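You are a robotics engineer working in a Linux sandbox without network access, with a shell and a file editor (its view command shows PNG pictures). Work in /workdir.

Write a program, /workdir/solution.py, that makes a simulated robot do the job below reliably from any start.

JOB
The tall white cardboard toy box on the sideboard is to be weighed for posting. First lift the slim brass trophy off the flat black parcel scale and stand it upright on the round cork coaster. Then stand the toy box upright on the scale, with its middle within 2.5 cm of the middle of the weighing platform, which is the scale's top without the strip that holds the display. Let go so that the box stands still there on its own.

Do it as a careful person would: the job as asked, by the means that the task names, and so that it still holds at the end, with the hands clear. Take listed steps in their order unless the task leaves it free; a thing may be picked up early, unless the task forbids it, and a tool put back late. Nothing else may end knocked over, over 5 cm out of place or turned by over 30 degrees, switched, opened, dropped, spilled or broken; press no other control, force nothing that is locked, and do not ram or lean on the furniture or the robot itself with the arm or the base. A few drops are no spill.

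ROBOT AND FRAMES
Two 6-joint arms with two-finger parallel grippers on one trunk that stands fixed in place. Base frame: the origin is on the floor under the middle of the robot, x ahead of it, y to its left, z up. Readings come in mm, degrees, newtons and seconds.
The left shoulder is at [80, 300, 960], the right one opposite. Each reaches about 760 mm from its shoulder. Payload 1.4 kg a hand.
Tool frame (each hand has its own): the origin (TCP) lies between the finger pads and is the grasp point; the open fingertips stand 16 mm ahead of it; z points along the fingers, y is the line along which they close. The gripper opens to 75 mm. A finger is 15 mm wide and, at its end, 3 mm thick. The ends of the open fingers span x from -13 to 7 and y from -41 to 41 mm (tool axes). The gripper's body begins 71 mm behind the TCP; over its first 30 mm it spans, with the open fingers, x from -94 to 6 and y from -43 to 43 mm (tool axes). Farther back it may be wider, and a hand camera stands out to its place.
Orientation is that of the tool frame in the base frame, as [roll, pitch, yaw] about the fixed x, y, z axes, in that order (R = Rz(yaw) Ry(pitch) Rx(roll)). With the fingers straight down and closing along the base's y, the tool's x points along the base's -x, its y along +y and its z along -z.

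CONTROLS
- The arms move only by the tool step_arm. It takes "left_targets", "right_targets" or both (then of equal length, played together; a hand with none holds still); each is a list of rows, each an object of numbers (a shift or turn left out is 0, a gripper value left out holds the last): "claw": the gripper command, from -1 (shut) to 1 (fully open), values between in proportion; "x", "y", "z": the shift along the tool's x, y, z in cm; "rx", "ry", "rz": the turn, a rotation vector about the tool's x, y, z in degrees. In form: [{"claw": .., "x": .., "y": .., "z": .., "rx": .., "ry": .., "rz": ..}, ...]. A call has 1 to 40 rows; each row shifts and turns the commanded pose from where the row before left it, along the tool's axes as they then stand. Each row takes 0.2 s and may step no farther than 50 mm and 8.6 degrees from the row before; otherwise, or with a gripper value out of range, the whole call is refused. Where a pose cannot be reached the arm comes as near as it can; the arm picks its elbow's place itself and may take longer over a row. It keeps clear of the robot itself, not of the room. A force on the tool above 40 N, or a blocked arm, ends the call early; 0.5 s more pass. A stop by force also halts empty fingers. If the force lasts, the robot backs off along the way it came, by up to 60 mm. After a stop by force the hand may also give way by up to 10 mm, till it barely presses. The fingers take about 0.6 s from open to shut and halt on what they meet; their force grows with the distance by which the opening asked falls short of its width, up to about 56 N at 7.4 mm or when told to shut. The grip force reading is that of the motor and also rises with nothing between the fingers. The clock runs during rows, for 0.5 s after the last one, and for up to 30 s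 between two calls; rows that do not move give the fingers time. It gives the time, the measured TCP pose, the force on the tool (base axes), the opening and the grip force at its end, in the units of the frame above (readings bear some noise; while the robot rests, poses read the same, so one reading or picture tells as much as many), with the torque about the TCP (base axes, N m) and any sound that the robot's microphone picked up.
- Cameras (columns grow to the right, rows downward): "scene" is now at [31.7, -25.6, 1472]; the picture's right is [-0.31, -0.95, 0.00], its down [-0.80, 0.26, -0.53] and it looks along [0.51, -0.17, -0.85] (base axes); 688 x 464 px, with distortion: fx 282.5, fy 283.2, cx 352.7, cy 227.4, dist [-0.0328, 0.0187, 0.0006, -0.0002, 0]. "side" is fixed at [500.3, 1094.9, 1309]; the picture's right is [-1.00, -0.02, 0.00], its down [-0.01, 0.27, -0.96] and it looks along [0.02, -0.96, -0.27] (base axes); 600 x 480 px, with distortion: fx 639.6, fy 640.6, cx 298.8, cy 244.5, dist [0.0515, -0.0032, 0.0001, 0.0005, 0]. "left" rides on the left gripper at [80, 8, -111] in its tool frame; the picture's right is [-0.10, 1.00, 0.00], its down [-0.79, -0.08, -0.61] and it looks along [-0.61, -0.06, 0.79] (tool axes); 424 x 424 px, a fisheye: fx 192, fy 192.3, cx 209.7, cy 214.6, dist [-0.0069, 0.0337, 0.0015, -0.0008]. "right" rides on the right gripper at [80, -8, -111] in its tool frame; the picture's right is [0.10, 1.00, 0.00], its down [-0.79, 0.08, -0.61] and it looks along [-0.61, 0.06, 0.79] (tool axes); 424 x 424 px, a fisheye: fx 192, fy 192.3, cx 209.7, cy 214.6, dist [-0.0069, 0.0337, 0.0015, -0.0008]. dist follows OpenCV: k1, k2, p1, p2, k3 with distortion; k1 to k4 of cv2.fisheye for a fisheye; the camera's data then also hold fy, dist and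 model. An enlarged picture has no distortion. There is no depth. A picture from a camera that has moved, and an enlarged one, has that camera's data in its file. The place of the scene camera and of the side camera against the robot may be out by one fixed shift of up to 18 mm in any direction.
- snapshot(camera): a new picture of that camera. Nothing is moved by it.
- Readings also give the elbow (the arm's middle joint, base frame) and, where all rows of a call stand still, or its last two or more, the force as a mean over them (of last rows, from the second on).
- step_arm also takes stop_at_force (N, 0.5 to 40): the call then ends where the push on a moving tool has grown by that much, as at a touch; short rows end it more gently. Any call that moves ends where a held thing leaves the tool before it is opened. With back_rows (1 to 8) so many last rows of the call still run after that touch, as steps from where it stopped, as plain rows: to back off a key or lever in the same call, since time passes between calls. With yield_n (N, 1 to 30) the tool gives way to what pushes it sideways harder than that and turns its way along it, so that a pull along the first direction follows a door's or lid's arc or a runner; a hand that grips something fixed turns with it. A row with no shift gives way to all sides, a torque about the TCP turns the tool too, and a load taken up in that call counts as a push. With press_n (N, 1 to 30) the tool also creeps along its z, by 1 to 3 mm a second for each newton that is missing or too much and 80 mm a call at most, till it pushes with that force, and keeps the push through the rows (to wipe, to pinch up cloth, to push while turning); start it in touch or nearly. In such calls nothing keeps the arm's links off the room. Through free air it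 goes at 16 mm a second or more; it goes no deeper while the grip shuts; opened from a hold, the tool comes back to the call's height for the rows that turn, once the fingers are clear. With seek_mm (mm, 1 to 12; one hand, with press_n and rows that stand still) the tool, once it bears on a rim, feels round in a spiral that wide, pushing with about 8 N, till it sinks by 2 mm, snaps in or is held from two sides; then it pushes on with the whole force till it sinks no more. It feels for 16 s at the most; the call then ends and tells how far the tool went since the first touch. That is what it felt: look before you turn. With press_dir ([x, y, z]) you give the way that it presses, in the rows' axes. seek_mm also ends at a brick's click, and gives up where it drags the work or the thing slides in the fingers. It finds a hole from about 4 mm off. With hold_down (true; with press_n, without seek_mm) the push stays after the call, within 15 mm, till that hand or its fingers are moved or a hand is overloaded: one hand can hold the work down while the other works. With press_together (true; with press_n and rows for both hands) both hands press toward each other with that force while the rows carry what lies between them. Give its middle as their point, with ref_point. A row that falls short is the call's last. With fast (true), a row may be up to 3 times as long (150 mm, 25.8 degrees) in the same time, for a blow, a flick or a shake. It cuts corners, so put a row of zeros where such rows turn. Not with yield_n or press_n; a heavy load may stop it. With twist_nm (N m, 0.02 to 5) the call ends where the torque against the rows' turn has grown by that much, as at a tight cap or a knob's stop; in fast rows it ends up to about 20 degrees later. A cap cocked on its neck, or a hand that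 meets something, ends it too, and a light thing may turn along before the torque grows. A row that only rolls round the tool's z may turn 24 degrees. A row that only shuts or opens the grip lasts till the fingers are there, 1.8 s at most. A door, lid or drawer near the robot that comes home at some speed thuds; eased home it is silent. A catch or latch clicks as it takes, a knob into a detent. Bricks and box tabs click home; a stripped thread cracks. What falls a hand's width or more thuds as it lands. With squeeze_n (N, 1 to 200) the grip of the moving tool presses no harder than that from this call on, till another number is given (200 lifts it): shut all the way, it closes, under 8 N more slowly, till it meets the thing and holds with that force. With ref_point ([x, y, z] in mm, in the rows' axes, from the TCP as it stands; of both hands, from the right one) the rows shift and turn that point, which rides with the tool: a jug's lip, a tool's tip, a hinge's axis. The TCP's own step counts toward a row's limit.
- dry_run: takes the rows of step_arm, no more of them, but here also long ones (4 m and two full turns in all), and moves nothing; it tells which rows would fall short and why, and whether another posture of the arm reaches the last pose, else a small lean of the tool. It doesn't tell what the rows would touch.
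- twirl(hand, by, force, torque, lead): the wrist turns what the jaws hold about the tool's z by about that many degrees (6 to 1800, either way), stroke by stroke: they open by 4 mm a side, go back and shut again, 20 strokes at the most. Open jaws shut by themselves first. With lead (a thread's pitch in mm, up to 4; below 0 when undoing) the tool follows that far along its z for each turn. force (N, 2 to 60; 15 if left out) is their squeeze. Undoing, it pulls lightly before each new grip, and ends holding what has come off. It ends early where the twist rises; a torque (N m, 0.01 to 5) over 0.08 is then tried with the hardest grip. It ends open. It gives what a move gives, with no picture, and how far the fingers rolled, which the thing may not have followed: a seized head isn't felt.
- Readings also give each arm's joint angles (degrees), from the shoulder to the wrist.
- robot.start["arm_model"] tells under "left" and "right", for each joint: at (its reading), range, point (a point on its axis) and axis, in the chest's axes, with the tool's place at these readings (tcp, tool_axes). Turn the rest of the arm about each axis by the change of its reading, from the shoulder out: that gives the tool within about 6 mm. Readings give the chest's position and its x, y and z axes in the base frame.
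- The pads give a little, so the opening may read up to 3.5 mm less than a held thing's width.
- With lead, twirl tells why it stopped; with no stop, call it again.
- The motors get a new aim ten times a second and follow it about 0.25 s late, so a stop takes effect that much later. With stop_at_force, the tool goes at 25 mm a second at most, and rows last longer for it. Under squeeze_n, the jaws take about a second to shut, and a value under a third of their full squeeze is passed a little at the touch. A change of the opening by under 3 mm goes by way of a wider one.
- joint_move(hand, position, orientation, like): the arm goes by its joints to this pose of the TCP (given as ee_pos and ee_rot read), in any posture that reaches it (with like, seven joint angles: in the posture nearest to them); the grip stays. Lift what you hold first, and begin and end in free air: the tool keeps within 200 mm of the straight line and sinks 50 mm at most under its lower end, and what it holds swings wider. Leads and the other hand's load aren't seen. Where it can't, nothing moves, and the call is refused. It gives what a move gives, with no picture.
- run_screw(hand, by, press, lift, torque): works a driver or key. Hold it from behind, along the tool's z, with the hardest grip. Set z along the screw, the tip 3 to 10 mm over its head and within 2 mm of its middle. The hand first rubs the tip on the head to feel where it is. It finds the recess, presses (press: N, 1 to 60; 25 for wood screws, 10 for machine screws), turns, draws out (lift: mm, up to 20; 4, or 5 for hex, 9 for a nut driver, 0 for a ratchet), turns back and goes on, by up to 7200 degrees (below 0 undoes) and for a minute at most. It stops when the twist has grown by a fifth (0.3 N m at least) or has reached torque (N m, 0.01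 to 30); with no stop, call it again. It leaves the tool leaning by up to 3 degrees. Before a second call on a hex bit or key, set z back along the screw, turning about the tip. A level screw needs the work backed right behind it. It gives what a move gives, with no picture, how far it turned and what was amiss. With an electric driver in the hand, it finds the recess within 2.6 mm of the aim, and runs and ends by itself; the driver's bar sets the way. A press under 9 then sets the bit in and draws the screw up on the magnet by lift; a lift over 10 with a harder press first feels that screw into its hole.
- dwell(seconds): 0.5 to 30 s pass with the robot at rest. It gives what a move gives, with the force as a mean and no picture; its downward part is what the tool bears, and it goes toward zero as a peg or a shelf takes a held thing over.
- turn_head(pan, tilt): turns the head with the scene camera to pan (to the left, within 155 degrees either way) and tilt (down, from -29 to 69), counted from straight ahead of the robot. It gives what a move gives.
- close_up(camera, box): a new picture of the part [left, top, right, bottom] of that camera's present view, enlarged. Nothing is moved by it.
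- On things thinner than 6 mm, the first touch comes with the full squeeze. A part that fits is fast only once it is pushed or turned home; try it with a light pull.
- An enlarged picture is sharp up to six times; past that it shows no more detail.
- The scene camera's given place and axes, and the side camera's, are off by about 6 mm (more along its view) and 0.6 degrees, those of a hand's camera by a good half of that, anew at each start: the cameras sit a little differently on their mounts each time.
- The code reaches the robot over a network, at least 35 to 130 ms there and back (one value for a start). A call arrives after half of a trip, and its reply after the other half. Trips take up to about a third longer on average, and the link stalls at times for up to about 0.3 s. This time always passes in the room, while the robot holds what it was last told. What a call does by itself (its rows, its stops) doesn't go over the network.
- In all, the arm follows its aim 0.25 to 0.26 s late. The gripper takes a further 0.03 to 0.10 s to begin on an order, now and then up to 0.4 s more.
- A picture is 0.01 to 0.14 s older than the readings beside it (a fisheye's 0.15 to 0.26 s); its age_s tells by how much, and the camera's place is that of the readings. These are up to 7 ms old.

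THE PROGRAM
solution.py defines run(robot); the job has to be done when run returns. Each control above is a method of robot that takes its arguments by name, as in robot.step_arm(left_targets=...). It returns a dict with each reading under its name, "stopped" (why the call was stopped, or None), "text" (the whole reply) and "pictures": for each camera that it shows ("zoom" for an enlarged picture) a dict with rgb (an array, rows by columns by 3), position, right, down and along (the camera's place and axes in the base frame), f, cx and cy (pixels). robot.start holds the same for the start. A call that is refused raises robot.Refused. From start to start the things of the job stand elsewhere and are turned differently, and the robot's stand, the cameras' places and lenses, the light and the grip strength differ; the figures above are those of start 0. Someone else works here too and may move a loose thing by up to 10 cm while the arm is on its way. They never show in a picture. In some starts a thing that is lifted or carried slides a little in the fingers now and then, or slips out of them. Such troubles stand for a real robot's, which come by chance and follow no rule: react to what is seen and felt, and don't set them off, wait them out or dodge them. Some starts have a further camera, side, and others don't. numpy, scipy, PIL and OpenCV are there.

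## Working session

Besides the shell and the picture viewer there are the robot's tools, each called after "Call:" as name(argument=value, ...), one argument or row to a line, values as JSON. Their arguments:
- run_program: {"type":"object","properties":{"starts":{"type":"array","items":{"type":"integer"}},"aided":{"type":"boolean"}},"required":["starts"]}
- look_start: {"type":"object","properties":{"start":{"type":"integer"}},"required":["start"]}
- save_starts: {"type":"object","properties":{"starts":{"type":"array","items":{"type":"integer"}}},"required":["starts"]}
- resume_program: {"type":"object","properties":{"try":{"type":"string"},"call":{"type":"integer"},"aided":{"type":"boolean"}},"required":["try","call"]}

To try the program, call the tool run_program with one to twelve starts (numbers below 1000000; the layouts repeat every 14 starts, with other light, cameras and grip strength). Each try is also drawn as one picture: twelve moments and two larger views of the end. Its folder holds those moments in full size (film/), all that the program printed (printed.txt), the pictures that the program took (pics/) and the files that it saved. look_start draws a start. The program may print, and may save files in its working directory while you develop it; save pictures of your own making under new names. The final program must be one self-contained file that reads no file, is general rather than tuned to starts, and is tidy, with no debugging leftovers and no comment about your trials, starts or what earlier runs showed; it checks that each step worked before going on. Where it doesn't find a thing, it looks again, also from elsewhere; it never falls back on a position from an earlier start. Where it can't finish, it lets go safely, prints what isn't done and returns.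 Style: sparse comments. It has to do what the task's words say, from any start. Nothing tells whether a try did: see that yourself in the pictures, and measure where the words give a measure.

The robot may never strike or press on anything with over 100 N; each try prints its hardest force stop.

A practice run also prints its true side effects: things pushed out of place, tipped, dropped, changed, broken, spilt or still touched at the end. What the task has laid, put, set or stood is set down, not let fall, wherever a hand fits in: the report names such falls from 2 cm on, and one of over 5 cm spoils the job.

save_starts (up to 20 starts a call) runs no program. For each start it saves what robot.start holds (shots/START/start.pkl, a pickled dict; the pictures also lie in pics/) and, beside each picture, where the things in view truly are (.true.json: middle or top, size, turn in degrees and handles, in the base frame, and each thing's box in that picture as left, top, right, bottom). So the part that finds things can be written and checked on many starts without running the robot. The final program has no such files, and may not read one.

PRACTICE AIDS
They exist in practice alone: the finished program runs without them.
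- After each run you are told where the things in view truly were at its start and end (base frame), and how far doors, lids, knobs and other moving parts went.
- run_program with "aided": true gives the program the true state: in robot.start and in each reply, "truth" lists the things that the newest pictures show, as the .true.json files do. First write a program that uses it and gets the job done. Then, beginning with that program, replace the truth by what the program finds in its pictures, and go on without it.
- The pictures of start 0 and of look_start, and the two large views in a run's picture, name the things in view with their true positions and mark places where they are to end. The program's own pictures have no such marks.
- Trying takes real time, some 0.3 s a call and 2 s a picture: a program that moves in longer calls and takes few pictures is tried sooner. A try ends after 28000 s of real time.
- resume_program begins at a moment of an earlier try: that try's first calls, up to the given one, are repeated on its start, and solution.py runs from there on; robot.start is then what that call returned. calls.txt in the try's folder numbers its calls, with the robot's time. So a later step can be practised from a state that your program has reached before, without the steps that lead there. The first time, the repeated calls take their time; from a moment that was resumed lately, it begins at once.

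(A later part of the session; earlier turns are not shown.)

View /workdir/dev/m1.png

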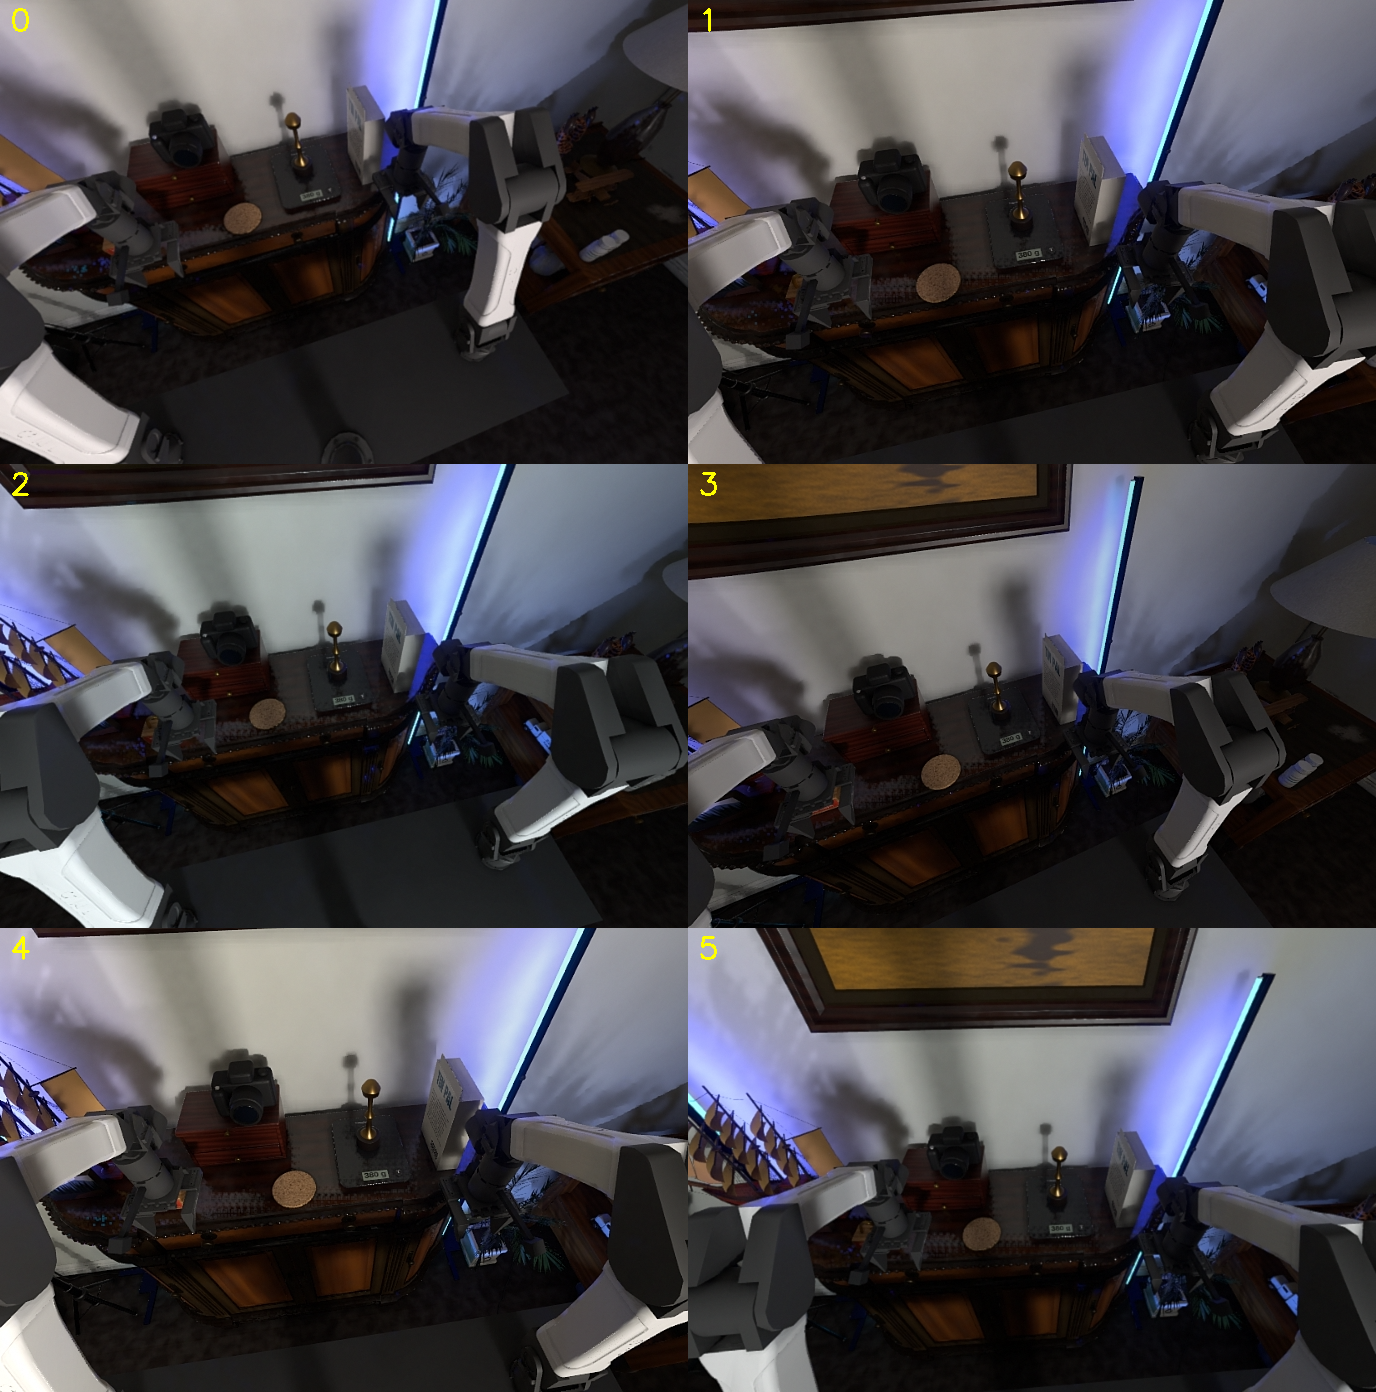

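View /workdir/dev/m2.png

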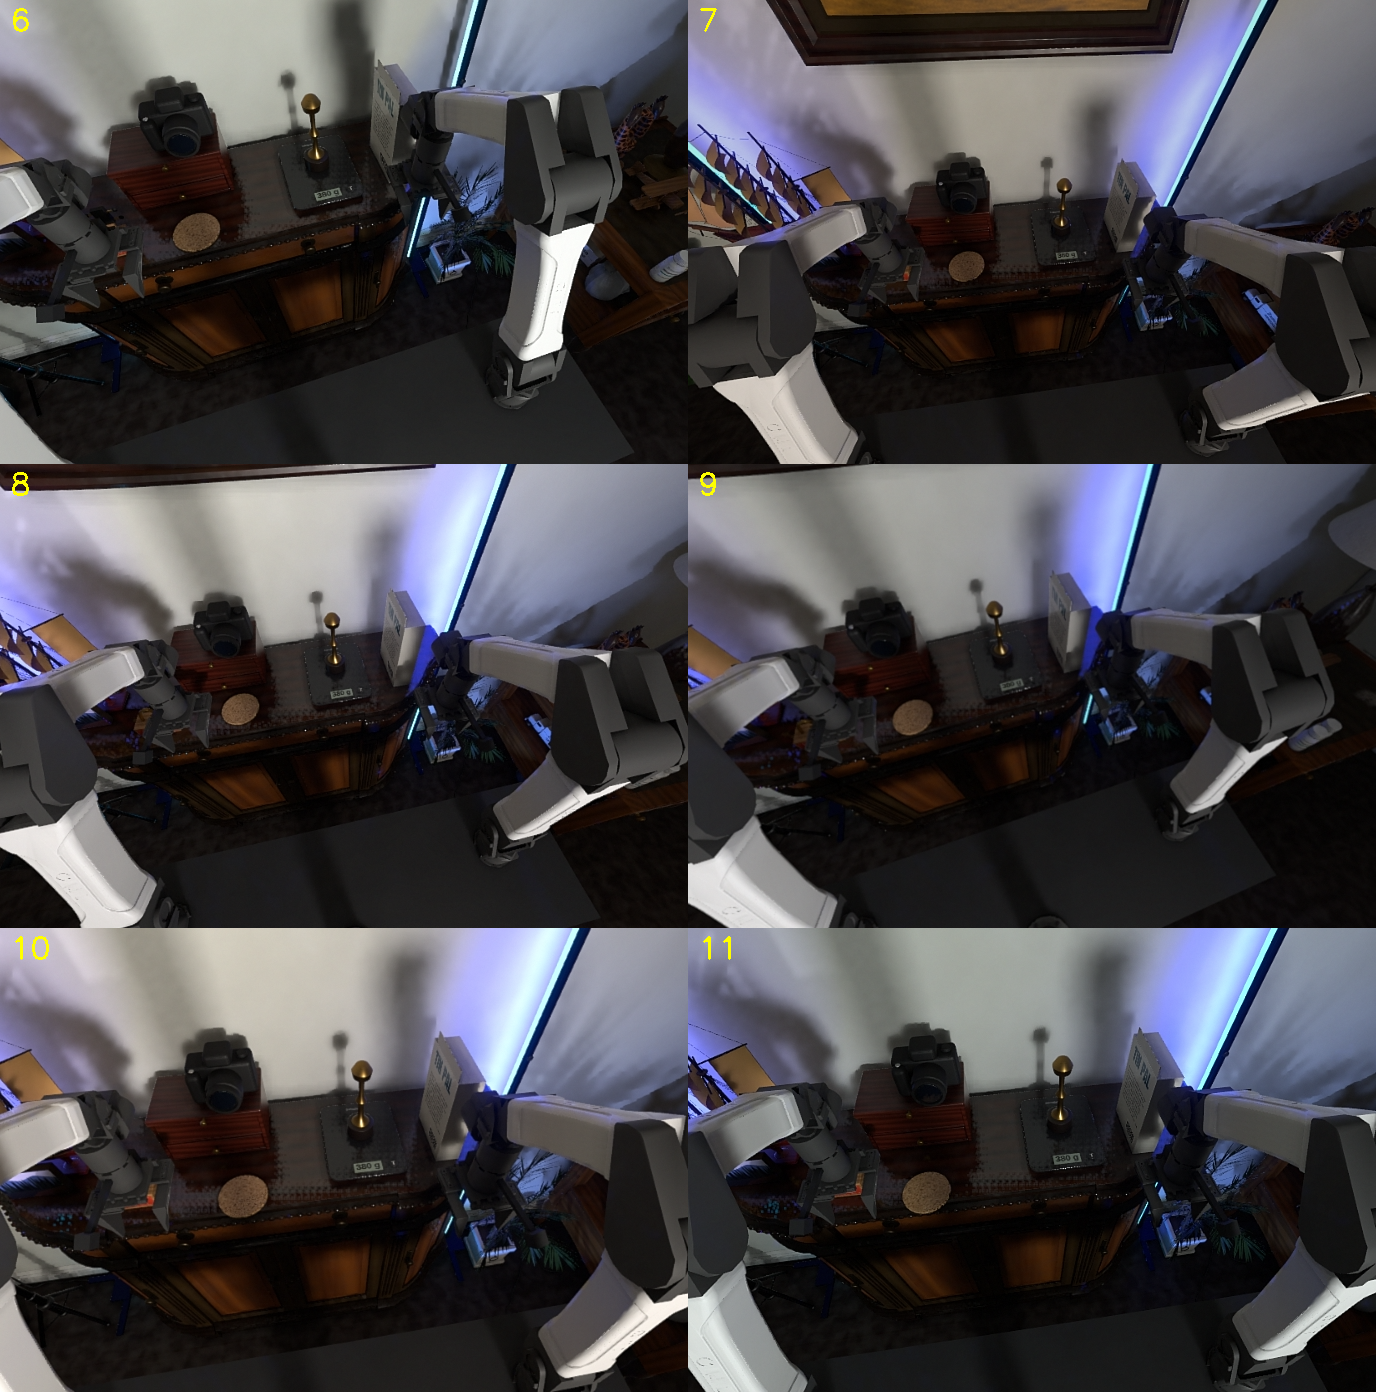

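```bash
cd /workdir; cat > solution.py <<'E'
import numpy as np, pickle, time
def proj(c,P):
    d=np.asarray(P,float)-c['position']
    return np.array([c['cx']+c['f']*(d@c['right'])/(d@c['along']),c['cy']+c['f']*(d@c['down'])/(d@c['along'])])
def run(robot):
    T={t['name']:t for t in robot.start['truth'] if 'centre' in t} if isinstance(robot.start['truth'],list) else None
    print(type(robot.start['truth']), str(robot.start['truth'])[:600])
    out=[]
    r=robot.step_arm(right_targets=[{'x':3.0}]*3)
    print(r['text'], list(r['pictures']))
    r=robot.turn_head(pan=-12,tilt=45)
    print(r['text'], list(r['pictures']))
    r=robot.snapshot(camera='scene'); out.append(r)
    print(r['text'], list(r['pictures']))
    c=r['pictures']['scene']
    for n,h in (('brass trophy',45),('parcel scale',55),('toy robot box',65),('coaster',30)):
        u,v=proj(c,T[n]['centre'])
        t=time.time()
        z=robot.close_up(camera='scene',box=[int(u-h),int(v-h),int(u+h),int(v+h)]); out.append(z)
        print(n,time.time()-t,z['text'],{k:(a if k!='rgb' else a.shape) for k,a in z['pictures']['zoom'].items()})
    c=robot.start['pictures']['side']
    for n,h in (('brass trophy',60),('toy robot box',70)):
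        u,v=proj(c,T[n]['centre'])
        z=robot.close_up(camera='side',box=[int(u-h),int(v-h),int(u+h),int(v+h)]); out.append(z)
    z=robot.close_up(camera='right',box=[112,112,312,312]); out.append(z)
    print(z['text'],{k:(a if k!='rgb' else a.shape) for k,a in z['pictures']['zoom'].items()})
    z=robot.close_up(camera='right',box=[0,0,424,424]); out.append(z)
    print(z['text'],{k:(a if k!='rgb' else a.shape) for k,a in z['pictures']['zoom'].items()})
    print(robot.dry_run(right_targets=[{'ry':-45},{'z':20},{'ry':-45}]))
    pickle.dump(out,open('out.pkl','wb'))
E
```

```text
(no output)
```

Call:
run_program(
  starts=[0],
  aided=true,
)

```text
start 0: the program ran to its end; ended at 3 s after 12 calls; force stops 0; side effects: none; picture: runs/002_start0/film.png
truly, at the start (base frame, mm): brass trophy middle [648.0, -80.0, 949.0], turned -90.0 degrees; coaster top [539.0, 117.0, 840.0], turned 113.0 degrees; toy robot box middle [620.0, -260.0, 958.0], turned 0.0 degrees; parcel scale pan top [648.0, -80.0, 852.0], turned -90.0 degrees; wooden souvenir block middle [550.0, 389.0, 897.0], turned -90.0 degrees; parcel scale tare button middle [544.0, -135.0, 854.0], slid to -0.0 (shut 0.0, open 2.0); coaster middle [539.0, 117.0, 837.0], turned 113.0 degrees; sideboard drawer middle [591.0, 158.0, 736.0], slid to 0.0 (shut 0.0, open 195.0); keepsake chest drawer middle [687.0, 238.0, 857.0], slid to 0.0 (shut 0.0, open 90.0); keepsake chest lid middle [705.0, 238.0, 954.0], turned to -0.0 degrees (shut 0.0, open 92.0); keepsake chest middle [707.0, 238.0, 890.0], turned -90.0 degrees; parcel scale middle [630.0, -80.0, 843.0], turned -90.0 degrees; camera middle [685.0, 194.0, 1011.0], turned -90.0 degrees; forest picture block middle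 [595.0, 597.0, 874.0], turned -90.0 degrees; right light bar button middle [722.0, -493.0, 956.0], slid to -0.0 (shut 0.0, open 3.0); model ship middle [652.0, 680.0, 1036.0], turned -90.0 degrees
truly, at the end (base frame, mm): brass trophy middle [648.0, -80.0, 949.0], turned -90.0 degrees; coaster top [539.0, 117.0, 840.0], turned 113.0 degrees; toy robot box middle [620.0, -260.0, 958.0], turned 0.0 degrees; parcel scale pan top [648.0, -80.0, 852.0], turned -90.0 degrees; wooden souvenir block middle [550.0, 389.0, 897.0], turned -90.0 degrees; coaster middle [539.0, 117.0, 837.0], turned 113.0 degrees; sideboard drawer middle [591.0, 158.0, 736.0], slid to 0.0 (shut 0.0, open 195.0); parcel scale tare button middle [544.0, -135.0, 854.0], slid to -0.0 (shut 0.0, open 2.0); keepsake chest drawer middle [687.0, 238.0, 857.0], slid to 0.0 (shut 0.0, open 90.0); keepsake chest lid middle [705.0, 238.0, 954.0], turned to -0.0 degrees (shut 0.0, open 92.0); keepsake chest middle [707.0, 238.0, 890.0], turned -90.0 degrees; camera middle [685.0, 194.0, 1011.0], turned -90.0 degrees; forest picture block middle [595.0, 597.0, 874.0], turned -90.0 degrees; parcel scale middle [630.0, -80.0, 843.0], turned -90.0 degrees; model ship middle [652.0, 680.0, 1036.0], turned -90.0 degrees
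truly, parts that move: parcel scale tare button slides from 0 (shut) to 2 (open) mm: -0 at the start, -0 to -0 on the way, -0 at the end; sideboard drawer slides from 0 (shut) to 195 (open) mm: 0 at the start, 0 to 0 on the way, 0 at the end; keepsake chest drawer slides from 0 (shut) to 90 (open) mm: 0 at the start, 0 to 0 on the way, 0 at the end; keepsake chest lid turns from 0 (shut) to 92 (open) degrees: -0 at the start, -0 to -0 on the way, -0 at the end; right light bar button slides from 0 (shut) to 3 (open) mm: -0 at the start, -0 to -0 on the way, -0 at the end
he shoulder); short by 2.0 mm and 24.0 degrees; no clear posture reaches the last pose from here; it does with the tool turned by [0.0, 21.0, -21.0] degrees about the base axes)', 'truth': [{'name': 'brass trophy', 'centre': [648.0, -80.0, 949.0], 'size': [60.0, 60.0, 194.0], 'yaw': -90.0, 'tilt': 0, 'foot_top_z': [852.0, 1046.0]}, {'name': 'coaster', 'top': [539.0, 117.0, 840.0], 'size': [80.0, 80.0], 'yaw': 113.0}, {'name': 'toy robot box', 'centre': [620.0, -260.0, 958.0], 'size': [142.0, 52.0, 246.0], 'yaw': 0.0, 'tilt': 0, 'foot_top_z': [835.0, 1081.0]}, {'name': 'parcel scale pan', 'top': [648.0, -80.0, 852.0], 'size': [146.0, 140.0], 'yaw': -90.0}, {'name': 'wooden souvenir block', 'centre': [550.0, 389.0, 897.0], 'size': [118.0, 50.0, 125.0], 'yaw': -90.0, 'tilt': 0, 'foot_top_z': [834.0, 959.0]}, {'name': 'coaster', 'centre': [539.0, 117.0, 837.0], 'size': [100.0, 100.0, 6.0], 'yaw': 113.0, 'tilt': 0, 'foot_top_z': [834.0, 840.0]}, {'name': 'sideboard drawer', 'centre': [591.0, 158.0, 736.0], 'handles': [[473.0, 326.0, 752.0], [473.0, -10.0, 752.0]], 'moves': 'slides', 'axis': [-1.0, 0.0, 0.0], 'now': 0.0, 'shut_open': [0.0, 195.0]}, {'name': 'parcel scale tare button', 'centre': [544.0, -135.0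, 854.0], 'handles': [[544.0, -135.0, 855.0]], 'moves': 'slides', 'axis': [0.0, 0.0, -1.0], 'now': -0.0, 'shut_open': [0.0, 2.0]}, {'name': 'keepsake chest drawer', 'centre': [687.0, 238.0, 857.0], 'handles': [[625.0, 238.0, 865.0]], 'moves': 'slides', 'axis': [-1.0, 0.0, 0.0], 'now': 0.0, 'shut_open': [0.0, 90.0]}, {'name': 'keepsake chest lid', 'centre': [705.0, 238.0, 954.0], 'handles': [[622.0, 238.0, 954.0]], 'moves': 'turns', 'axis': [0.0, 1.0, 0.0], 'pivot': [775.0, 238.0, 946.0], 'now': -0.0, 'shut_open': [0.0, 92.0]}, {'name': 'keepsake chest', 'centre': [707.0, 238.0, 890.0], 'size': [220.0, 135.0, 111.0], 'yaw': -90.0, 'tilt': 0, 'foot_top_z': [834.0, 945.0]}, {'name': 'camera', 'centre': [685.0, 194.0, 1011.0], 'size': [128.0, 113.0, 100.0], 'yaw': -90.0, 'tilt': 0, 'foot_top_z': [961.0, 1061.0]}, {'name': 'forest picture block', 'centre': [595.0, 597.0, 874.0], 'size': [116.0, 20.0, 79.0], 'yaw': -90.0, 'tilt': 0, 'foot_top_z': [834.0, 913.0]}, {'name': 'parcel scale', 'centre': [630.0, -80.0, 843.0], 'size': [170.0, 220.0, 18.0], 'yaw': -90.0, 'tilt': 0, 'foot_top_z': [834.0, 852.0]}, {'name': 'model ship', 'centre': [652.0, 680.0, 1036.0], 'size': [465.0, 143.0, 403.0], 'yaw': -90.0, 'tilt': 0, 'foot_top_z': [834.0, 1238.0]}], 'pictures': {}}
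```

```bash
cd /workdir; ls -R runs/002_start0; cut -c1-700 runs/002_start0/printed.txt | grep -v -e '^left_' -e chest; cat runs/002_start0/calls.txt
```

```text
runs/002_start0:
calls.txt
film
film.png
out.pkl
pics
printed.txt
solution.py

runs/002_start0/film:
00_0s.png
01_0s.png
02_0s.png
03_2s.png
04_2s.png
05_2s.png
06_2s.png
07_2s.png
08_2s.png
09_3s.png
10_3s.png
11_3s.png

runs/002_start0/pics:
000_left.json
000_left.png
000_right.json
000_right.png
000_scene.json
000_scene.png
000_side.json
000_side.png
003_scene.json
003_scene.png
004_zoom.json
004_zoom.png
005_zoom.json
005_zoom.png
006_zoom.json
006_zoom.png
007_zoom.json
007_zoom.png
008_zoom.json
008_zoom.png
009_zoom.json
009_zoom.png
010_zoom.json
010_zoom.png
011_zoom.json
011_zoom.png
<class 'list'> [{'name': 'brass trophy', 'centre': [648.0, -80.0, 949.0], 'size': [60.0, 60.0, 194.0], 'yaw': -90.0, 'tilt': 0, 'foot_top_z': [852.0, 1046.0]}, {'name': 'coaster', 'top': [539.0, 117.0, 840.0], 'size': [80.0, 80.0], 'yaw': 113.0}, {'name': 'toy robot box', 'centre': [620.0, -260.0, 958.0], 'size': [142.0, 52.0, 246.0], 'yaw': 0.0, 'tilt': 0, 'foot_top_z': [835.0, 1081.0]}, {'name': 'parcel scale pan', 'top': [648.0, -80.0, 852.0], 'size': [146.0, 140.0], 'yaw': -90.0}, {'name': 'wooden souvenir block', 'centre': [550.0, 389.0, 897.0], 'size': [118.0, 50.0, 125.0], 'yaw': -90.0, 'tilt': 0, 'fo
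clock: 1.2
right_ee_pos: [304.4, -299.7, 883.8]
right_ee_rot: [-179.6, -1.2, -179.8]
right_force: [4.1, 0.2, 1.1]
right_torque: [-0.02, 0.1, 0.05]
right_width: 75.0
right_grip_force: 0.0
right_joint angles: [0.3, 8.9, 0.0, 117.7, 54.6, 90.4, 0.1]
right_elbow: [122.2, -301.7, 1223.9]
right joints allow a turn about the tool's z of: [120.0, -120.0]
head pan, tilt: [-18.2, 57.8] []
clock: 2.4
right_ee_pos: [303.5, -299.6, 883.0]
right_ee_rot: [-179.6, -1.3, -179.8]
right_force: [3.9, 0.7, 1.0]
right_torque: [0.03, 0.05, 0.02]
right_width: 75.0
right_grip_force: 0.1
right_joint angles: [0.3, 8.9, 0.0, 117.9, 54.6, 90.4, 0.1]
right_elbow: [122.2, -301.7, 1223.9]
head pan, tilt: [-11.9, 44.9] []
taken ['scene']
brass trophy 0.7178692817687988 5.09 times; it has an f, cx and cy of its own {'position': array([  50.2,  -20.3, 1492.3]), 'right': array([-0.2063, -0.9785,  0.    ]), 'down': array([-0.6908,  0.1456, -0.7082]), 'along': array([ 0.693 , -0.1461, -0.706 ]), 'f': 1439.0, 'cx': 464.9, 'cy': 297.6, 'age_s': 0.115, 'rgb': (459, 688, 3)}
parcel scale 0.8056213855743408 4.17 times; it has an f, cx and cy of its own {'position': array([  50.2,  -20.3, 1492.3]), 'right': array([-0.2063, -0.9785,  0.    ]), 'down': array([-0.6908,  0.1456, -0.7082]), 'along': array([ 0.693 , -0.1461, -0.706 ]), 'f': 1177.1, 'cx': 430.5, 'cy': 164.1, 'age_s': 0.121, 'rgb': (459, 688, 3)}
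toy robot box 0.7024106979370117 3.51 times; it has an f, cx and cy of its own {'position': array([  50.2,  -20.3, 1492.3]), 'right': array([-0.2063, -0.9785,  0.    ]), 'down': array([-0.6908,  0.1456, -0.7082]), 'along': array([ 0.693 , -0.1461, -0.706 ]), 'f': 992.6, 'cx': 201.2, 'cy': 294.4, 'age_s': 0.115, 'rgb': (459, 688, 3)}
coaster 0.6845533847808838 7.60 times; it has an f, cx and cy of its own {'position': array([  50.2,  -20.3, 1492.3]), 'right': array([-0.2063, -0.9785,  0.    ]), 'down': array([-0.6908,  0.1456, -0.7082]), 'along': array([ 0.693 , -0.1461, -0.706 ]), 'f': 2146.6, 'cx': 998.1, 'cy': -171.5, 'age_s': 0.098, 'rgb': (459, 688, 3)}
1.73 times; it has an f, cx and cy of its own {'position': array([ 225.7, -306.8,  995.8]), 'right': array([-0.1014,  0.9948, -0.0048]), 'down': array([0.7999, 0.0845, 0.5942]), 'along': array([ 0.5915,  0.0565, -0.8043]), 'f': 331.9, 'cx': 205.9, 'cy': 218.5, 'age_s': 0.217, 'rgb': (424, 424, 3)}
0.51 times; it has an f, cx and cy of its own {'position': array([ 225.7, -306.8,  995.8]), 'right': array([-0.1014,  0.9948, -0.0048]), 'down': array([0.7999, 0.0845, 0.5942]), 'along': array([ 0.5915,  0.0565, -0.8043]), 'f': 98.8, 'cx': 211.8, 'cy': 211.8, 'age_s': 0.2, 'rgb': (424, 424, 3)}
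{'stopped': None, 'text': 'right hand would fall short: row 3 (row 3: joint 4 at its end (1 is at the shoulder); short by 2.0 mm and 24.0 degrees; no clear posture reaches the last pose from here; it does with the tool turned by [0.0, 21.0, -21.0] degrees about the base axes)', 'right hand would fall short': 'row 3 (row 3: joint 4 at its end (1 is at the shoulder); short by 2.0 mm and 24.0 degrees; no clear posture reaches the last pose from here; it does with the tool turned by [0.0, 21.0, -21.0] degrees about the base axes)', 'truth': [{'name': 'brass trophy', 'centre': [648.0, -80.0, 949.0], 'size': [60.0, 60.0, 194.0], 'yaw': -90.0, 'tilt': 0, 'foot_top_z': [852.0, 1046.0]}, {'name': 'co
1 1.2 s step_arm
2 2.4 s turn_head
3 2.4 s snapshot
4 2.5 s close_up
5 2.5 s close_up
6 2.6 s close_up
7 2.6 s close_up
8 2.7 s close_up
9 2.7 s close_up
10 2.8 s close_up
11 2.8 s close_up
12 2.9 s dry_run
```

```bash
cd /workdir; cat > dev/tile.py <<'E'
import sys,cv2,numpy as np
# tile.py out cols scale gamma files...
out,cols,sc,g=sys.argv[1],int(sys.argv[2]),float(sys.argv[3]),float(sys.argv[4])
ims=[]
for f in sys.argv[5:]:
    im=cv2.imread(f); im=(255*(im/255.)**g).astype(np.uint8)
    im=cv2.resize(im,None,fx=sc,fy=sc,interpolation=cv2.INTER_AREA if sc<1 else cv2.INTER_CUBIC)
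    cv2.putText(im,f.split('/')[-1][:-4],(4,14),0,.45,(0,255,255),1); ims.append(im)
H=max(i.shape[0] for i in ims);W=max(i.shape[1] for i in ims)
rows=-(-len(ims)//cols); o=np.zeros((rows*H,cols*W,3),np.uint8)
for k,im in enumerate(ims):
    r,c=divmod(k,cols); o[r*H:r*H+im.shape[0],c*W:c*W+im.shape[1]]=im
cv2.imwrite(out,o)
E
python3 dev/tile.py dev/t.png 2 1 0.7 runs/002_start0/pics/00[4-9]_zoom.png
```

```text
(no output)
```

View /workdir/dev/t.png

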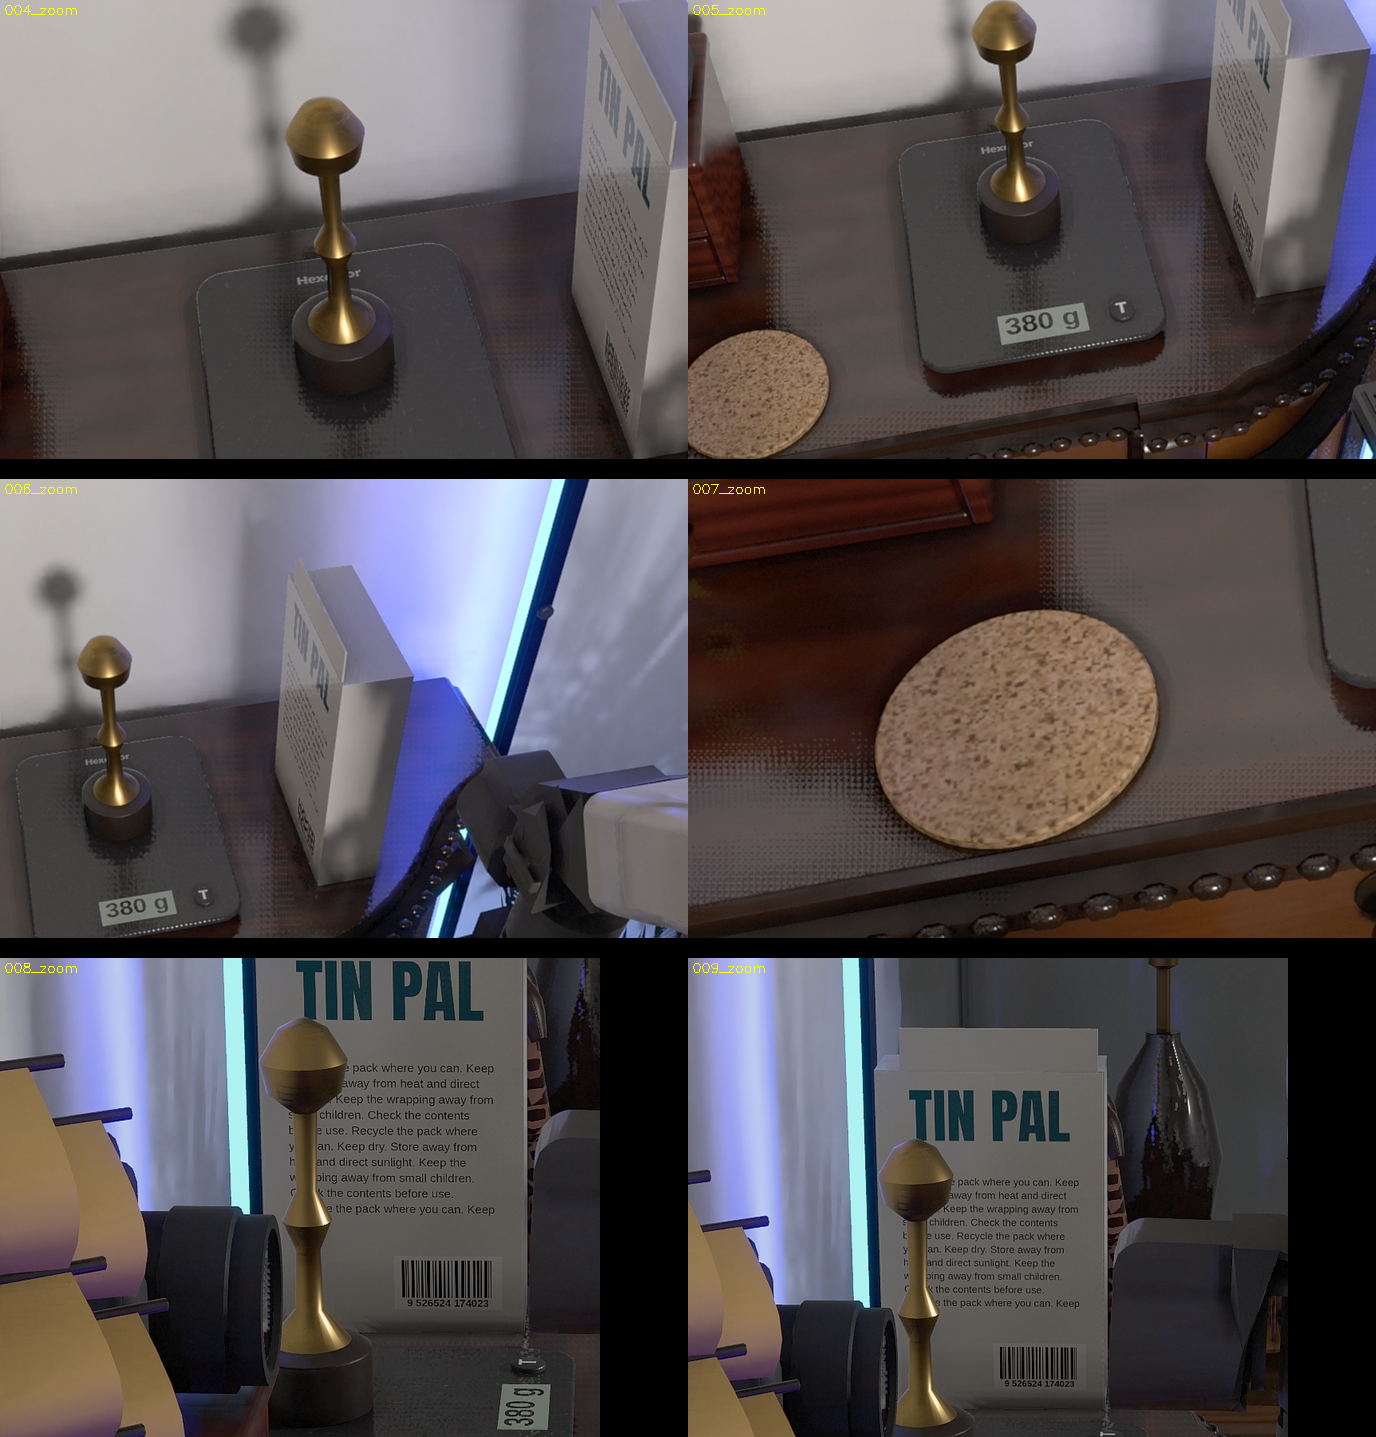

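```bash
cd /workdir; cat > dev/kin.py <<'E'
import numpy as np,pickle
from scipy.spatial.transform import Rotation as Rot
from scipy.optimize import least_squares
s=pickle.load(open('shots/0/start.pkl','rb'))
def fk(side,q,pts=False):
    m=s['arm_model'][side]
    R=np.eye(3);t=np.zeros(3);P=[]
    for a,p,d in zip(m['axis'],m['point'],np.radians(np.array(q)-m['at'])):
        P.append(R@p+t+[0,0,960])
        Q=Rot.from_rotvec(np.array(a)*d).as_matrix()
        t=t+R@(p-Q@p);R=R@Q
    o=(R@m['tcp']+t+[0,0,960],R@np.array(m['tool_axes']).T)
    return o+(np.array(P),) if pts else o
def ori(az,p):
    a,p=np.radians([az,p]);z=np.array([np.cos(a)*np.cos(p),np.sin(a)*np.cos(p),-np.sin(p)]);y=np.array([-np.sin(a),np.cos(a),0])
    return np.c_[np.cross(y,z),y,z]
def ik(side,P,R):
    m=s['arm_model'][side];idx=[0,1,3,4,5,6];rg=np.array(m['range'])[idx]
    def f(x):
        q=np.zeros(7);q[idx]=x;p,r=fk(side,q)
        return np.r_[p-P,200*Rot.from_matrix(r@R.T).as_rotvec()]
    r=least_squares(f,np.array(m['at'])[idx],bounds=(rg[:,0],rg[:,1]))
    return r.x.round(0),np.linalg.norm(r.fun).round(1)
if __name__=='__main__':
    for z in (985,1030,1110):
        print('z',z)
        for p in (0,15,30,45,60,75,90):
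            print(p,[r for r in range(250,860,25) if ik('right',np.array([60+r,-300,z]),ori(0,p))[1]<1][::1].__repr__()[:6],max([0]+[r for r in range(250,860,10) if ik('right',np.array([60+r,-300,z]),ori(0,p))[1]<1]))
    for p in (0,30,45,60,75,90):
        print(p,ik('right',np.array([620,-260,1030]),ori(0,p)),ik('right',np.array([648,-80,1060]),ori(0,p)),ik('right',np.array([648,-80,1060]),ori(20,p)))
    print(fk('right',[0,40,0,80,10,90,0],True))
E
python3 dev/kin.py
```

```text
z 985
0 [325,  770
15 [250,  740
30 [250,  690
45 [250,  620
60 [250,  550
75 [250,  480
90 [250,  380
z 1030
0 [250,  760
15 [250,  720
30 [250,  670
45 [250,  590
60 [250,  520
75 [250,  430
90 [250,  280
z 1110
0 [250,  730
15 [250,  690
30 [250,  620
45 [250,  530
60 [250,  440
75 [] 0
90 [] 0
0 (array([  6.,  20., 116., -46.,  96.,   0.]), np.float64(0.0)) (array([ 28.,  33.,  89., -32., 118.,   0.]), np.float64(0.0)) (array([ 21.,  30.,  94., -34.,  91.,   0.]), np.float64(0.0))
30 (array([ 5., 23., 84., 13., 95.,  3.]), np.float64(0.0)) (array([ 25.,  48.,  37.,  38., 112.,  13.]), np.float64(0.0)) (array([21., 42., 47., 31., 91.,  0.]), np.float64(0.0))
45 (array([ 5., 37., 53., 45., 93.,  3.]), np.float64(0.0)) (array([ 24.,  58.,  14.,  59., 106.,  16.]), np.float64(31.3)) (array([21., 58., 14., 58., 90.,  0.]), np.float64(26.1))
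60 (array([ 4., 56., 14., 75., 92.,  4.]), np.float64(21.0)) (array([ 22.,  57.,  14.,  65., 101.,  17.]), np.float64(69.6)) (array([21., 57., 14., 64., 90.,  0.]), np.float64(66.5))
75 (array([ 4., 57., 14., 81., 91.,  4.]), np.float64(61.0)) (array([20., 57., 14., 71., 95., 19.]), np.float64(107.8)) (array([21., 57., 14., 70., 90.,  0.]), np.float64(107.0))
90 (array([ 4., 58., 14., 87., 90.,  4.]), np.float64(100.6)) (array([19., 58., 14., 77., 89., 21.]), np.float64(145.6)) (array([20., 58., 14., 76., 90.,  1.]), np.float64(147.4))
(array([ 647.67229153, -299.93253183,  903.57001338]), array([[-6.42761029e-01, -1.32264993e-04,  7.66098782e-01],
       [-7.50096148e-05,  1.00002576e+00,  4.78127178e-05],
       [-7.66092158e-01,  1.86312263e-05, -6.42786406e-01]]), array([[  60.        , -300.        ,  919.1       ],
       [  80.00024917, -299.99424854,  960.        ],
       [  80.00024917, -299.99424854,  960.        ],
       [ 249.67987957, -299.95202931, 1162.24223408],
       [ 491.87975612, -299.99193815, 1091.75614886],
       [ 573.92215178, -299.96859354, 1074.40291371],
       [ 575.6055307 , -299.93610035, 1021.47451699]]))
```

```bash
cd /workdir; cat > solution.py <<'E'
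import numpy as np, pickle, time
from scipy.spatial.transform import Rotation as Rot
def proj(c,P):
    d=np.asarray(P,float)-c['position']
    return np.array([c['cx']+c['f']*(d@c['right'])/(d@c['along']),c['cy']+c['f']*(d@c['down'])/(d@c['along'])])
def ori(az,p):
    a,p=np.radians([az,p]);z=np.array([np.cos(a)*np.cos(p),np.sin(a)*np.cos(p),-np.sin(p)]);y=np.array([-np.sin(a),np.cos(a),0])
    return np.c_[np.cross(y,z),y,z]
LOG=[]
class Arm:
    def __init__(s,robot,side):
        s.robot,s.side=robot,side; s.take(robot.start); s.cp,s.cR=s.p.copy(),s.R.copy()
    def take(s,r):
        s.r=r; s.p=np.array(r[s.side+'_ee_pos']); s.R=Rot.from_euler('xyz',r[s.side+'_ee_rot'],degrees=True).as_matrix()
    def go(s,P,R=None,step=30,claw=None,hold=1,**kw):
        R=s.cR if R is None else R
        P=np.array(P,float)
        rv=Rot.from_matrix(s.cR.T@R).as_rotvec(degrees=True)
        n=int(max(1,np.ceil(np.linalg.norm(P-s.cp)/step),np.ceil(np.linalg.norm(rv)/8)))
        rows=[];Q=s.cR
        for k in range(n):
            d=Q.T@(P-s.cp)/n/10
            rows.append(dict(zip(('x','y','z','rx','ry','rz'),map(float,np.r_[d,rv/n]))))
            Q=Q@Rot.from_rotvec(rv/n,degrees=True).as_matrix()
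        rows+=[{'x':0.0} for _ in range(hold)]
        if claw is not None: rows[0]['claw']=claw
        s.cp,s.cR=P,R
        s.take(s.robot.step_arm(**{s.side+'_targets':rows},**kw))
        r=s.r
        print(s.side,'t',r['clock'],'cmd',P.round(1),'err',(s.p-P).round(1),Rot.from_matrix(s.R@R.T).as_rotvec(degrees=True).round(1),'F',r[s.side+'_force'],'T',r[s.side+'_torque'],'w',r[s.side+'_width'],r[s.side+'_grip_force'],r['stopped'],[l for l in r['text'].split('\n') if 'sound' in l or 'short' in l or 'heard' in l])
    def grip(s,v,**kw):
        s.take(s.robot.step_arm(**{s.side+'_targets':[{'claw':v},{'x':0.0},{'x':0.0}]},**kw)); r=s.r
        print('grip',v,r[s.side+'_width'],r[s.side+'_grip_force'],s.p-s.cp,r[s.side+'_force'],r['stopped'])
def run(robot):
    def tr(r): return {t['name']:t for t in r['truth'] if 'centre' in t or 'pan' in t['name']}
    T=tr(robot.start)
    A=Arm(robot,'right');L=Arm(robot,'left')
    def look(tag):
        o={'tag':tag,'r':A.r}
        o['hand']=robot.snapshot(camera='right')
        o['hz']=robot.close_up(camera='right',box=[62,30,362,330])
        u,v=proj(sc,A.p)
        o['sz']=robot.close_up(camera='scene',box=[int(u-120),int(v-70),int(u+120),int(v+90)])
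        u,v=proj(robot.start['pictures']['side'],A.p)
        o['dz']=robot.close_up(camera='side',box=[int(u-100),int(v-100),int(u+150),int(v+100)])
        t=tr(o['sz']); T.update(t)
        print(tag,A.p,[(n[:6],t[n]['centre'],t[n]['yaw'],t[n]['tilt']) for n in ('brass trophy','toy robot box') if n in t])
        LOG.append(o); pickle.dump(LOG,open('log.pkl','wb'))
    robot.turn_head(pan=-10,tilt=45)
    sc=robot.snapshot(camera='scene')['pictures']['scene']
    L.go([280,380,900]); 
    A.go([290,-300,900]); A.go([380,-300,1010],ori(0,25))
    c=np.array(T['brass trophy']['centre']); G=c+[0,0,35]
    def az(P): return np.degrees(np.arctan2(P[1]+300,P[0]-60))
    R=ori(az(G),25)
    A.go(G-130*R[:,2],R); A.go(A.cp); A.go(A.cp);look('pre')
    c=np.array(T['brass trophy']['centre']); G=c+[0,0,35]
    b=A.cp-A.p
    A.go(G-70*R[:,2]+b,R);look('pre2')
    b=A.cp-A.p
    A.go(G+b,R,step=15);look('at')
    A.grip(-1);look('shut')
    A.go(A.cp+[0,0,25],step=10);look('lift')
    c2=np.array(T['coaster']['centre']); G2=c2+[0,0,3+132]
    R2=ori(az(G2),25)
    A.go(G2+[0,0,37]+b,R2,step=20);look('over')
    for k in range(9): A.go(A.cp-[0,0,5],hold=2)
    look('down')
    A.grip(1);look('open')
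    A.go(A.cp-110*R2[:,2]);look('back')
    c=np.array(T['toy robot box']['centre']); G=c+[-21,0,27]; R=ori(0,10)
    A.go([400,-100,1030],ori(30,20))
    A.go(G-150*R[:,2],R);look('bpre')
    c=np.array(T['toy robot box']['centre']); G=c+[-21,0,27]
    b=A.cp-A.p
    A.go(G-85*R[:,2]+b,R);look('bpre2')
    b=A.cp-A.p
    A.go(G+b,R,step=15);look('bat')
    A.grip(-1);look('bshut')
    A.go(A.cp+[0,0,45],step=10);look('blift')
    p=np.array(T['parcel scale pan']['top']); 
    A.go(A.cp+np.r_[(p-c)[:2],0],step=20);look('bover')
    for k in range(7): A.go(A.cp-[0,0,5],hold=2)
    look('bdown')
    A.grip(1);look('bopen')
    A.go(A.cp-120*R[:,2]);look('bback')
E
```

```text
(no output)
```

Call:
run_program(
  starts=[0],
  aided=true,
)

```text
start 0: the program ran to its end; ended at 63 s after 112 calls; force stops 0; side effects: toy box broken; picture: runs/003_start0/film.png
truly, at the start (base frame, mm): brass trophy middle [648.0, -80.0, 949.0], turned -90.0 degrees; coaster top [539.0, 117.0, 840.0], turned 113.0 degrees; toy robot box middle [620.0, -260.0, 958.0], turned 0.0 degrees; parcel scale pan top [648.0, -80.0, 852.0], turned -90.0 degrees; wooden souvenir block middle [550.0, 389.0, 897.0], turned -90.0 degrees; parcel scale tare button middle [544.0, -135.0, 854.0], slid to -0.0 (shut 0.0, open 2.0); coaster middle [539.0, 117.0, 837.0], turned 113.0 degrees; sideboard drawer middle [591.0, 158.0, 736.0], slid to 0.0 (shut 0.0, open 195.0); keepsake chest drawer middle [687.0, 238.0, 857.0], slid to 0.0 (shut 0.0, open 90.0); keepsake chest lid middle [705.0, 238.0, 954.0], turned to -0.0 degrees (shut 0.0, open 92.0); keepsake chest middle [707.0, 238.0, 890.0], turned -90.0 degrees; parcel scale middle [630.0, -80.0, 843.0], turned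 -90.0 degrees; camera middle [685.0, 194.0, 1011.0], turned -90.0 degrees; forest picture block middle [595.0, 597.0, 874.0], turned -90.0 degrees; right light bar button middle [722.0, -493.0, 956.0], slid to -0.0 (shut 0.0, open 3.0); model ship middle [652.0, 680.0, 1036.0], turned -90.0 degrees
truly, at the end (base frame, mm): brass trophy middle [536.0, 115.0, 937.0], turned -70.0 degrees; coaster top [540.0, 118.0, 840.0], turned 113.0 degrees; toy robot box middle [653.0, -94.0, 976.0], turned 0.0 degrees; parcel scale pan top [648.0, -80.0, 852.0], turned -90.0 degrees; parcel scale tare button middle [544.0, -135.0, 854.0], slid to -0.0 (shut 0.0, open 2.0); parcel scale middle [630.0, -80.0, 843.0], turned -90.0 degrees; wooden souvenir block middle [550.0, 389.0, 897.0], turned -90.0 degrees; coaster middle [540.0, 118.0, 837.0], turned 113.0 degrees; camera middle [685.0, 194.0, 1011.0], turned -90.0 degrees; forest picture block middle [595.0, 597.0, 874.0], turned -90.0 degrees; keepsake chest lid middle [705.0, 238.0, 954.0], turned to -0.0 degrees (shut 0.0, open 92.0); sideboard drawer middle [591.0, 158.0, 736.0], slid to 0.0 (shut 0.0, open 195.0); keepsake chest drawer middle [687.0, 238.0, 857.0], slid to 0.0 (shut 0.0, open 90.0); keepsake chest middle [707.0, 238.0, 890.0], turned -90.0 degrees
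truly, parts that move: parcel scale tare button slides from 0 (shut) to 2 (open) mm: -0 at the start, -0 to -0 on the way, -0 at the end; sideboard drawer slides from 0 (shut) to 195 (open) mm: 0 at the start, 0 to 0 on the way, 0 at the end; keepsake chest drawer slides from 0 (shut) to 90 (open) mm: 0 at the start, 0 to 0 on the way, 0 at the end; keepsake chest lid turns from 0 (shut) to 92 (open) degrees: -0 at the start, -0 to -0 on the way, -0 at the end; right light bar button slides from 0 (shut) to 3 (open) mm: -0 at the start, -0 to -0 on the way, -0 at the end
260.2  988.9] err [-1.7  0.7  2.8] [ 0.3 -0.5 -0.1] F [-5.1, 0.1, -0.9] T [0.04, -0.09, -0.07] w 74.9 0.1 None []
bat [ 601.1 -259.5  991.7] [('brass ', [536.0, 115.0, 937.0], -70.0, 0), ('toy ro', [620.0, -260.0, 958.0], 0.0, 0)]
grip -1 48.3 48.6 [-1.67017804  1.5         2.69267825] [-4.2, 0.0, -0.7] None
bshut [ 601.1 -258.7  991.6] [('brass ', [536.0, 115.0, 937.0], -70.0, 0), ('toy ro', [620.0, -260.0, 958.0], 0.0, 1)]
right t 47.6 cmd [ 602.8 -260.2 1033.9] err [ -5.8   1.  -29.9] [-0.1  4.7  0.2] F [-0.1, -0.8, -5.3] T [0.09, -0.01, -0.04] w 47.9 45.6 None []
blift [ 597.  -259.2 1004. ] [('brass ', [536.0, 115.0, 937.0], -70.0, 0), ('toy ro', [615.0, -262.0, 967.0], 2.0, 4)]
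right t 50.6 cmd [ 630.8  -80.2 1033.9] err [ -4.2  -3.5 -16.1] [-1.4  2.6  0.6] F [-5.4, -3.6, -3.1] T [0.0, -0.05, 0.07] w 47.9 46.0 None []
bover [ 626.6  -83.7 1017.8] [('brass ', [536.0, 115.0, 937.0], -70.0, 0), ('toy ro', [648.0, -88.0, 981.0], 2.0, 4)]
right t 52.0 cmd [ 630.8  -80.2 1028.9] err [ -3.6  -3.2 -13.9] [-1.5  2.8  0.5] F [-2.8, -1.9, -1.0] T [-0.07, 0.08, 0.02] w 47.9 46.1 None []
right t 53.1 cmd [ 630.8  -80.2 1023.9] err [-2.5 -2.3 -9.4] [-1.3  2.4  0.5] F [-0.5, -1.4, 1.2] T [-0.06, 0.09, 0.05] w 47.9 45.5 None []
right t 54.3 cmd [ 630.8  -80.2 1018.9] err [-1.8 -1.4 -5.8] [-1.1  1.9  0.4] F [0.2, -0.4, 0.5] T [-0.11, 0.13, 0.08] w 47.8 45.2 None []
right t 55.4 cmd [ 630.8  -80.2 1013.9] err [-1.2 -1.6 -1.5] [-0.8  1.3  0.4] F [0.2, 0.3, 1.3] T [-0.12, 0.22, 0.05] w 47.8 45.2 None []
right t 57.1 cmd [ 630.8  -80.2 1008.9] err [-0.6 -0.9  3. ] [-0.6  0.8  0.1] F [-2.5, -1.7, 1.6] T [-0.03, 0.19, 0.08] w 46.5 50.3 None []
right t 58.2 cmd [ 630.8  -80.2 1003.9] err [ 0.3 -0.7  7.7] [-0.2 -0.1  0.1] F [-0.5, -0.4, 2.0] T [-0.05, 0.29, 0.05] w 46.5 49.8 None []
right t 59.4 cmd [630.8 -80.2 998.9] err [ 0.8 -0.8 12.4] [ 0.1 -0.7  0.1] F [-0.2, 0.6, 3.4] T [-0.05, 0.32, 0.05] w 46.5 49.5 None []
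bdown [ 631.6  -81.  1011.3] [('brass ', [536.0, 115.0, 937.0], -70.0, 0), ('toy ro', [653.0, -87.0, 977.0], 1.0, 3)]
grip 1 75.1 0.0 [ 0.82982196 -1.1        11.99267825] [-1.7, -1.1, 2.0] None
bopen [ 631.6  -81.3 1010.9] [('brass ', [536.0, 115.0, 937.0], -70.0, 0), ('toy ro', [653.0, -94.0, 976.0], 0.0, 0)]
right t 63.0 cmd [ 512.6  -80.2 1019.7] err [ 3.7  0.  -4.4] [-0.4  0.3  0.2] F [3.9, 1.8, -0.8] T [-0.06, 0.03, 0.03] w 75.1 0.0 None []
bback [ 516.3  -80.2 1015.3] [('brass ', [536.0, 115.0, 937.0], -70.0, 0), ('toy ro', [653.0, -94.0, 976.0], 0.0, 0)]
```

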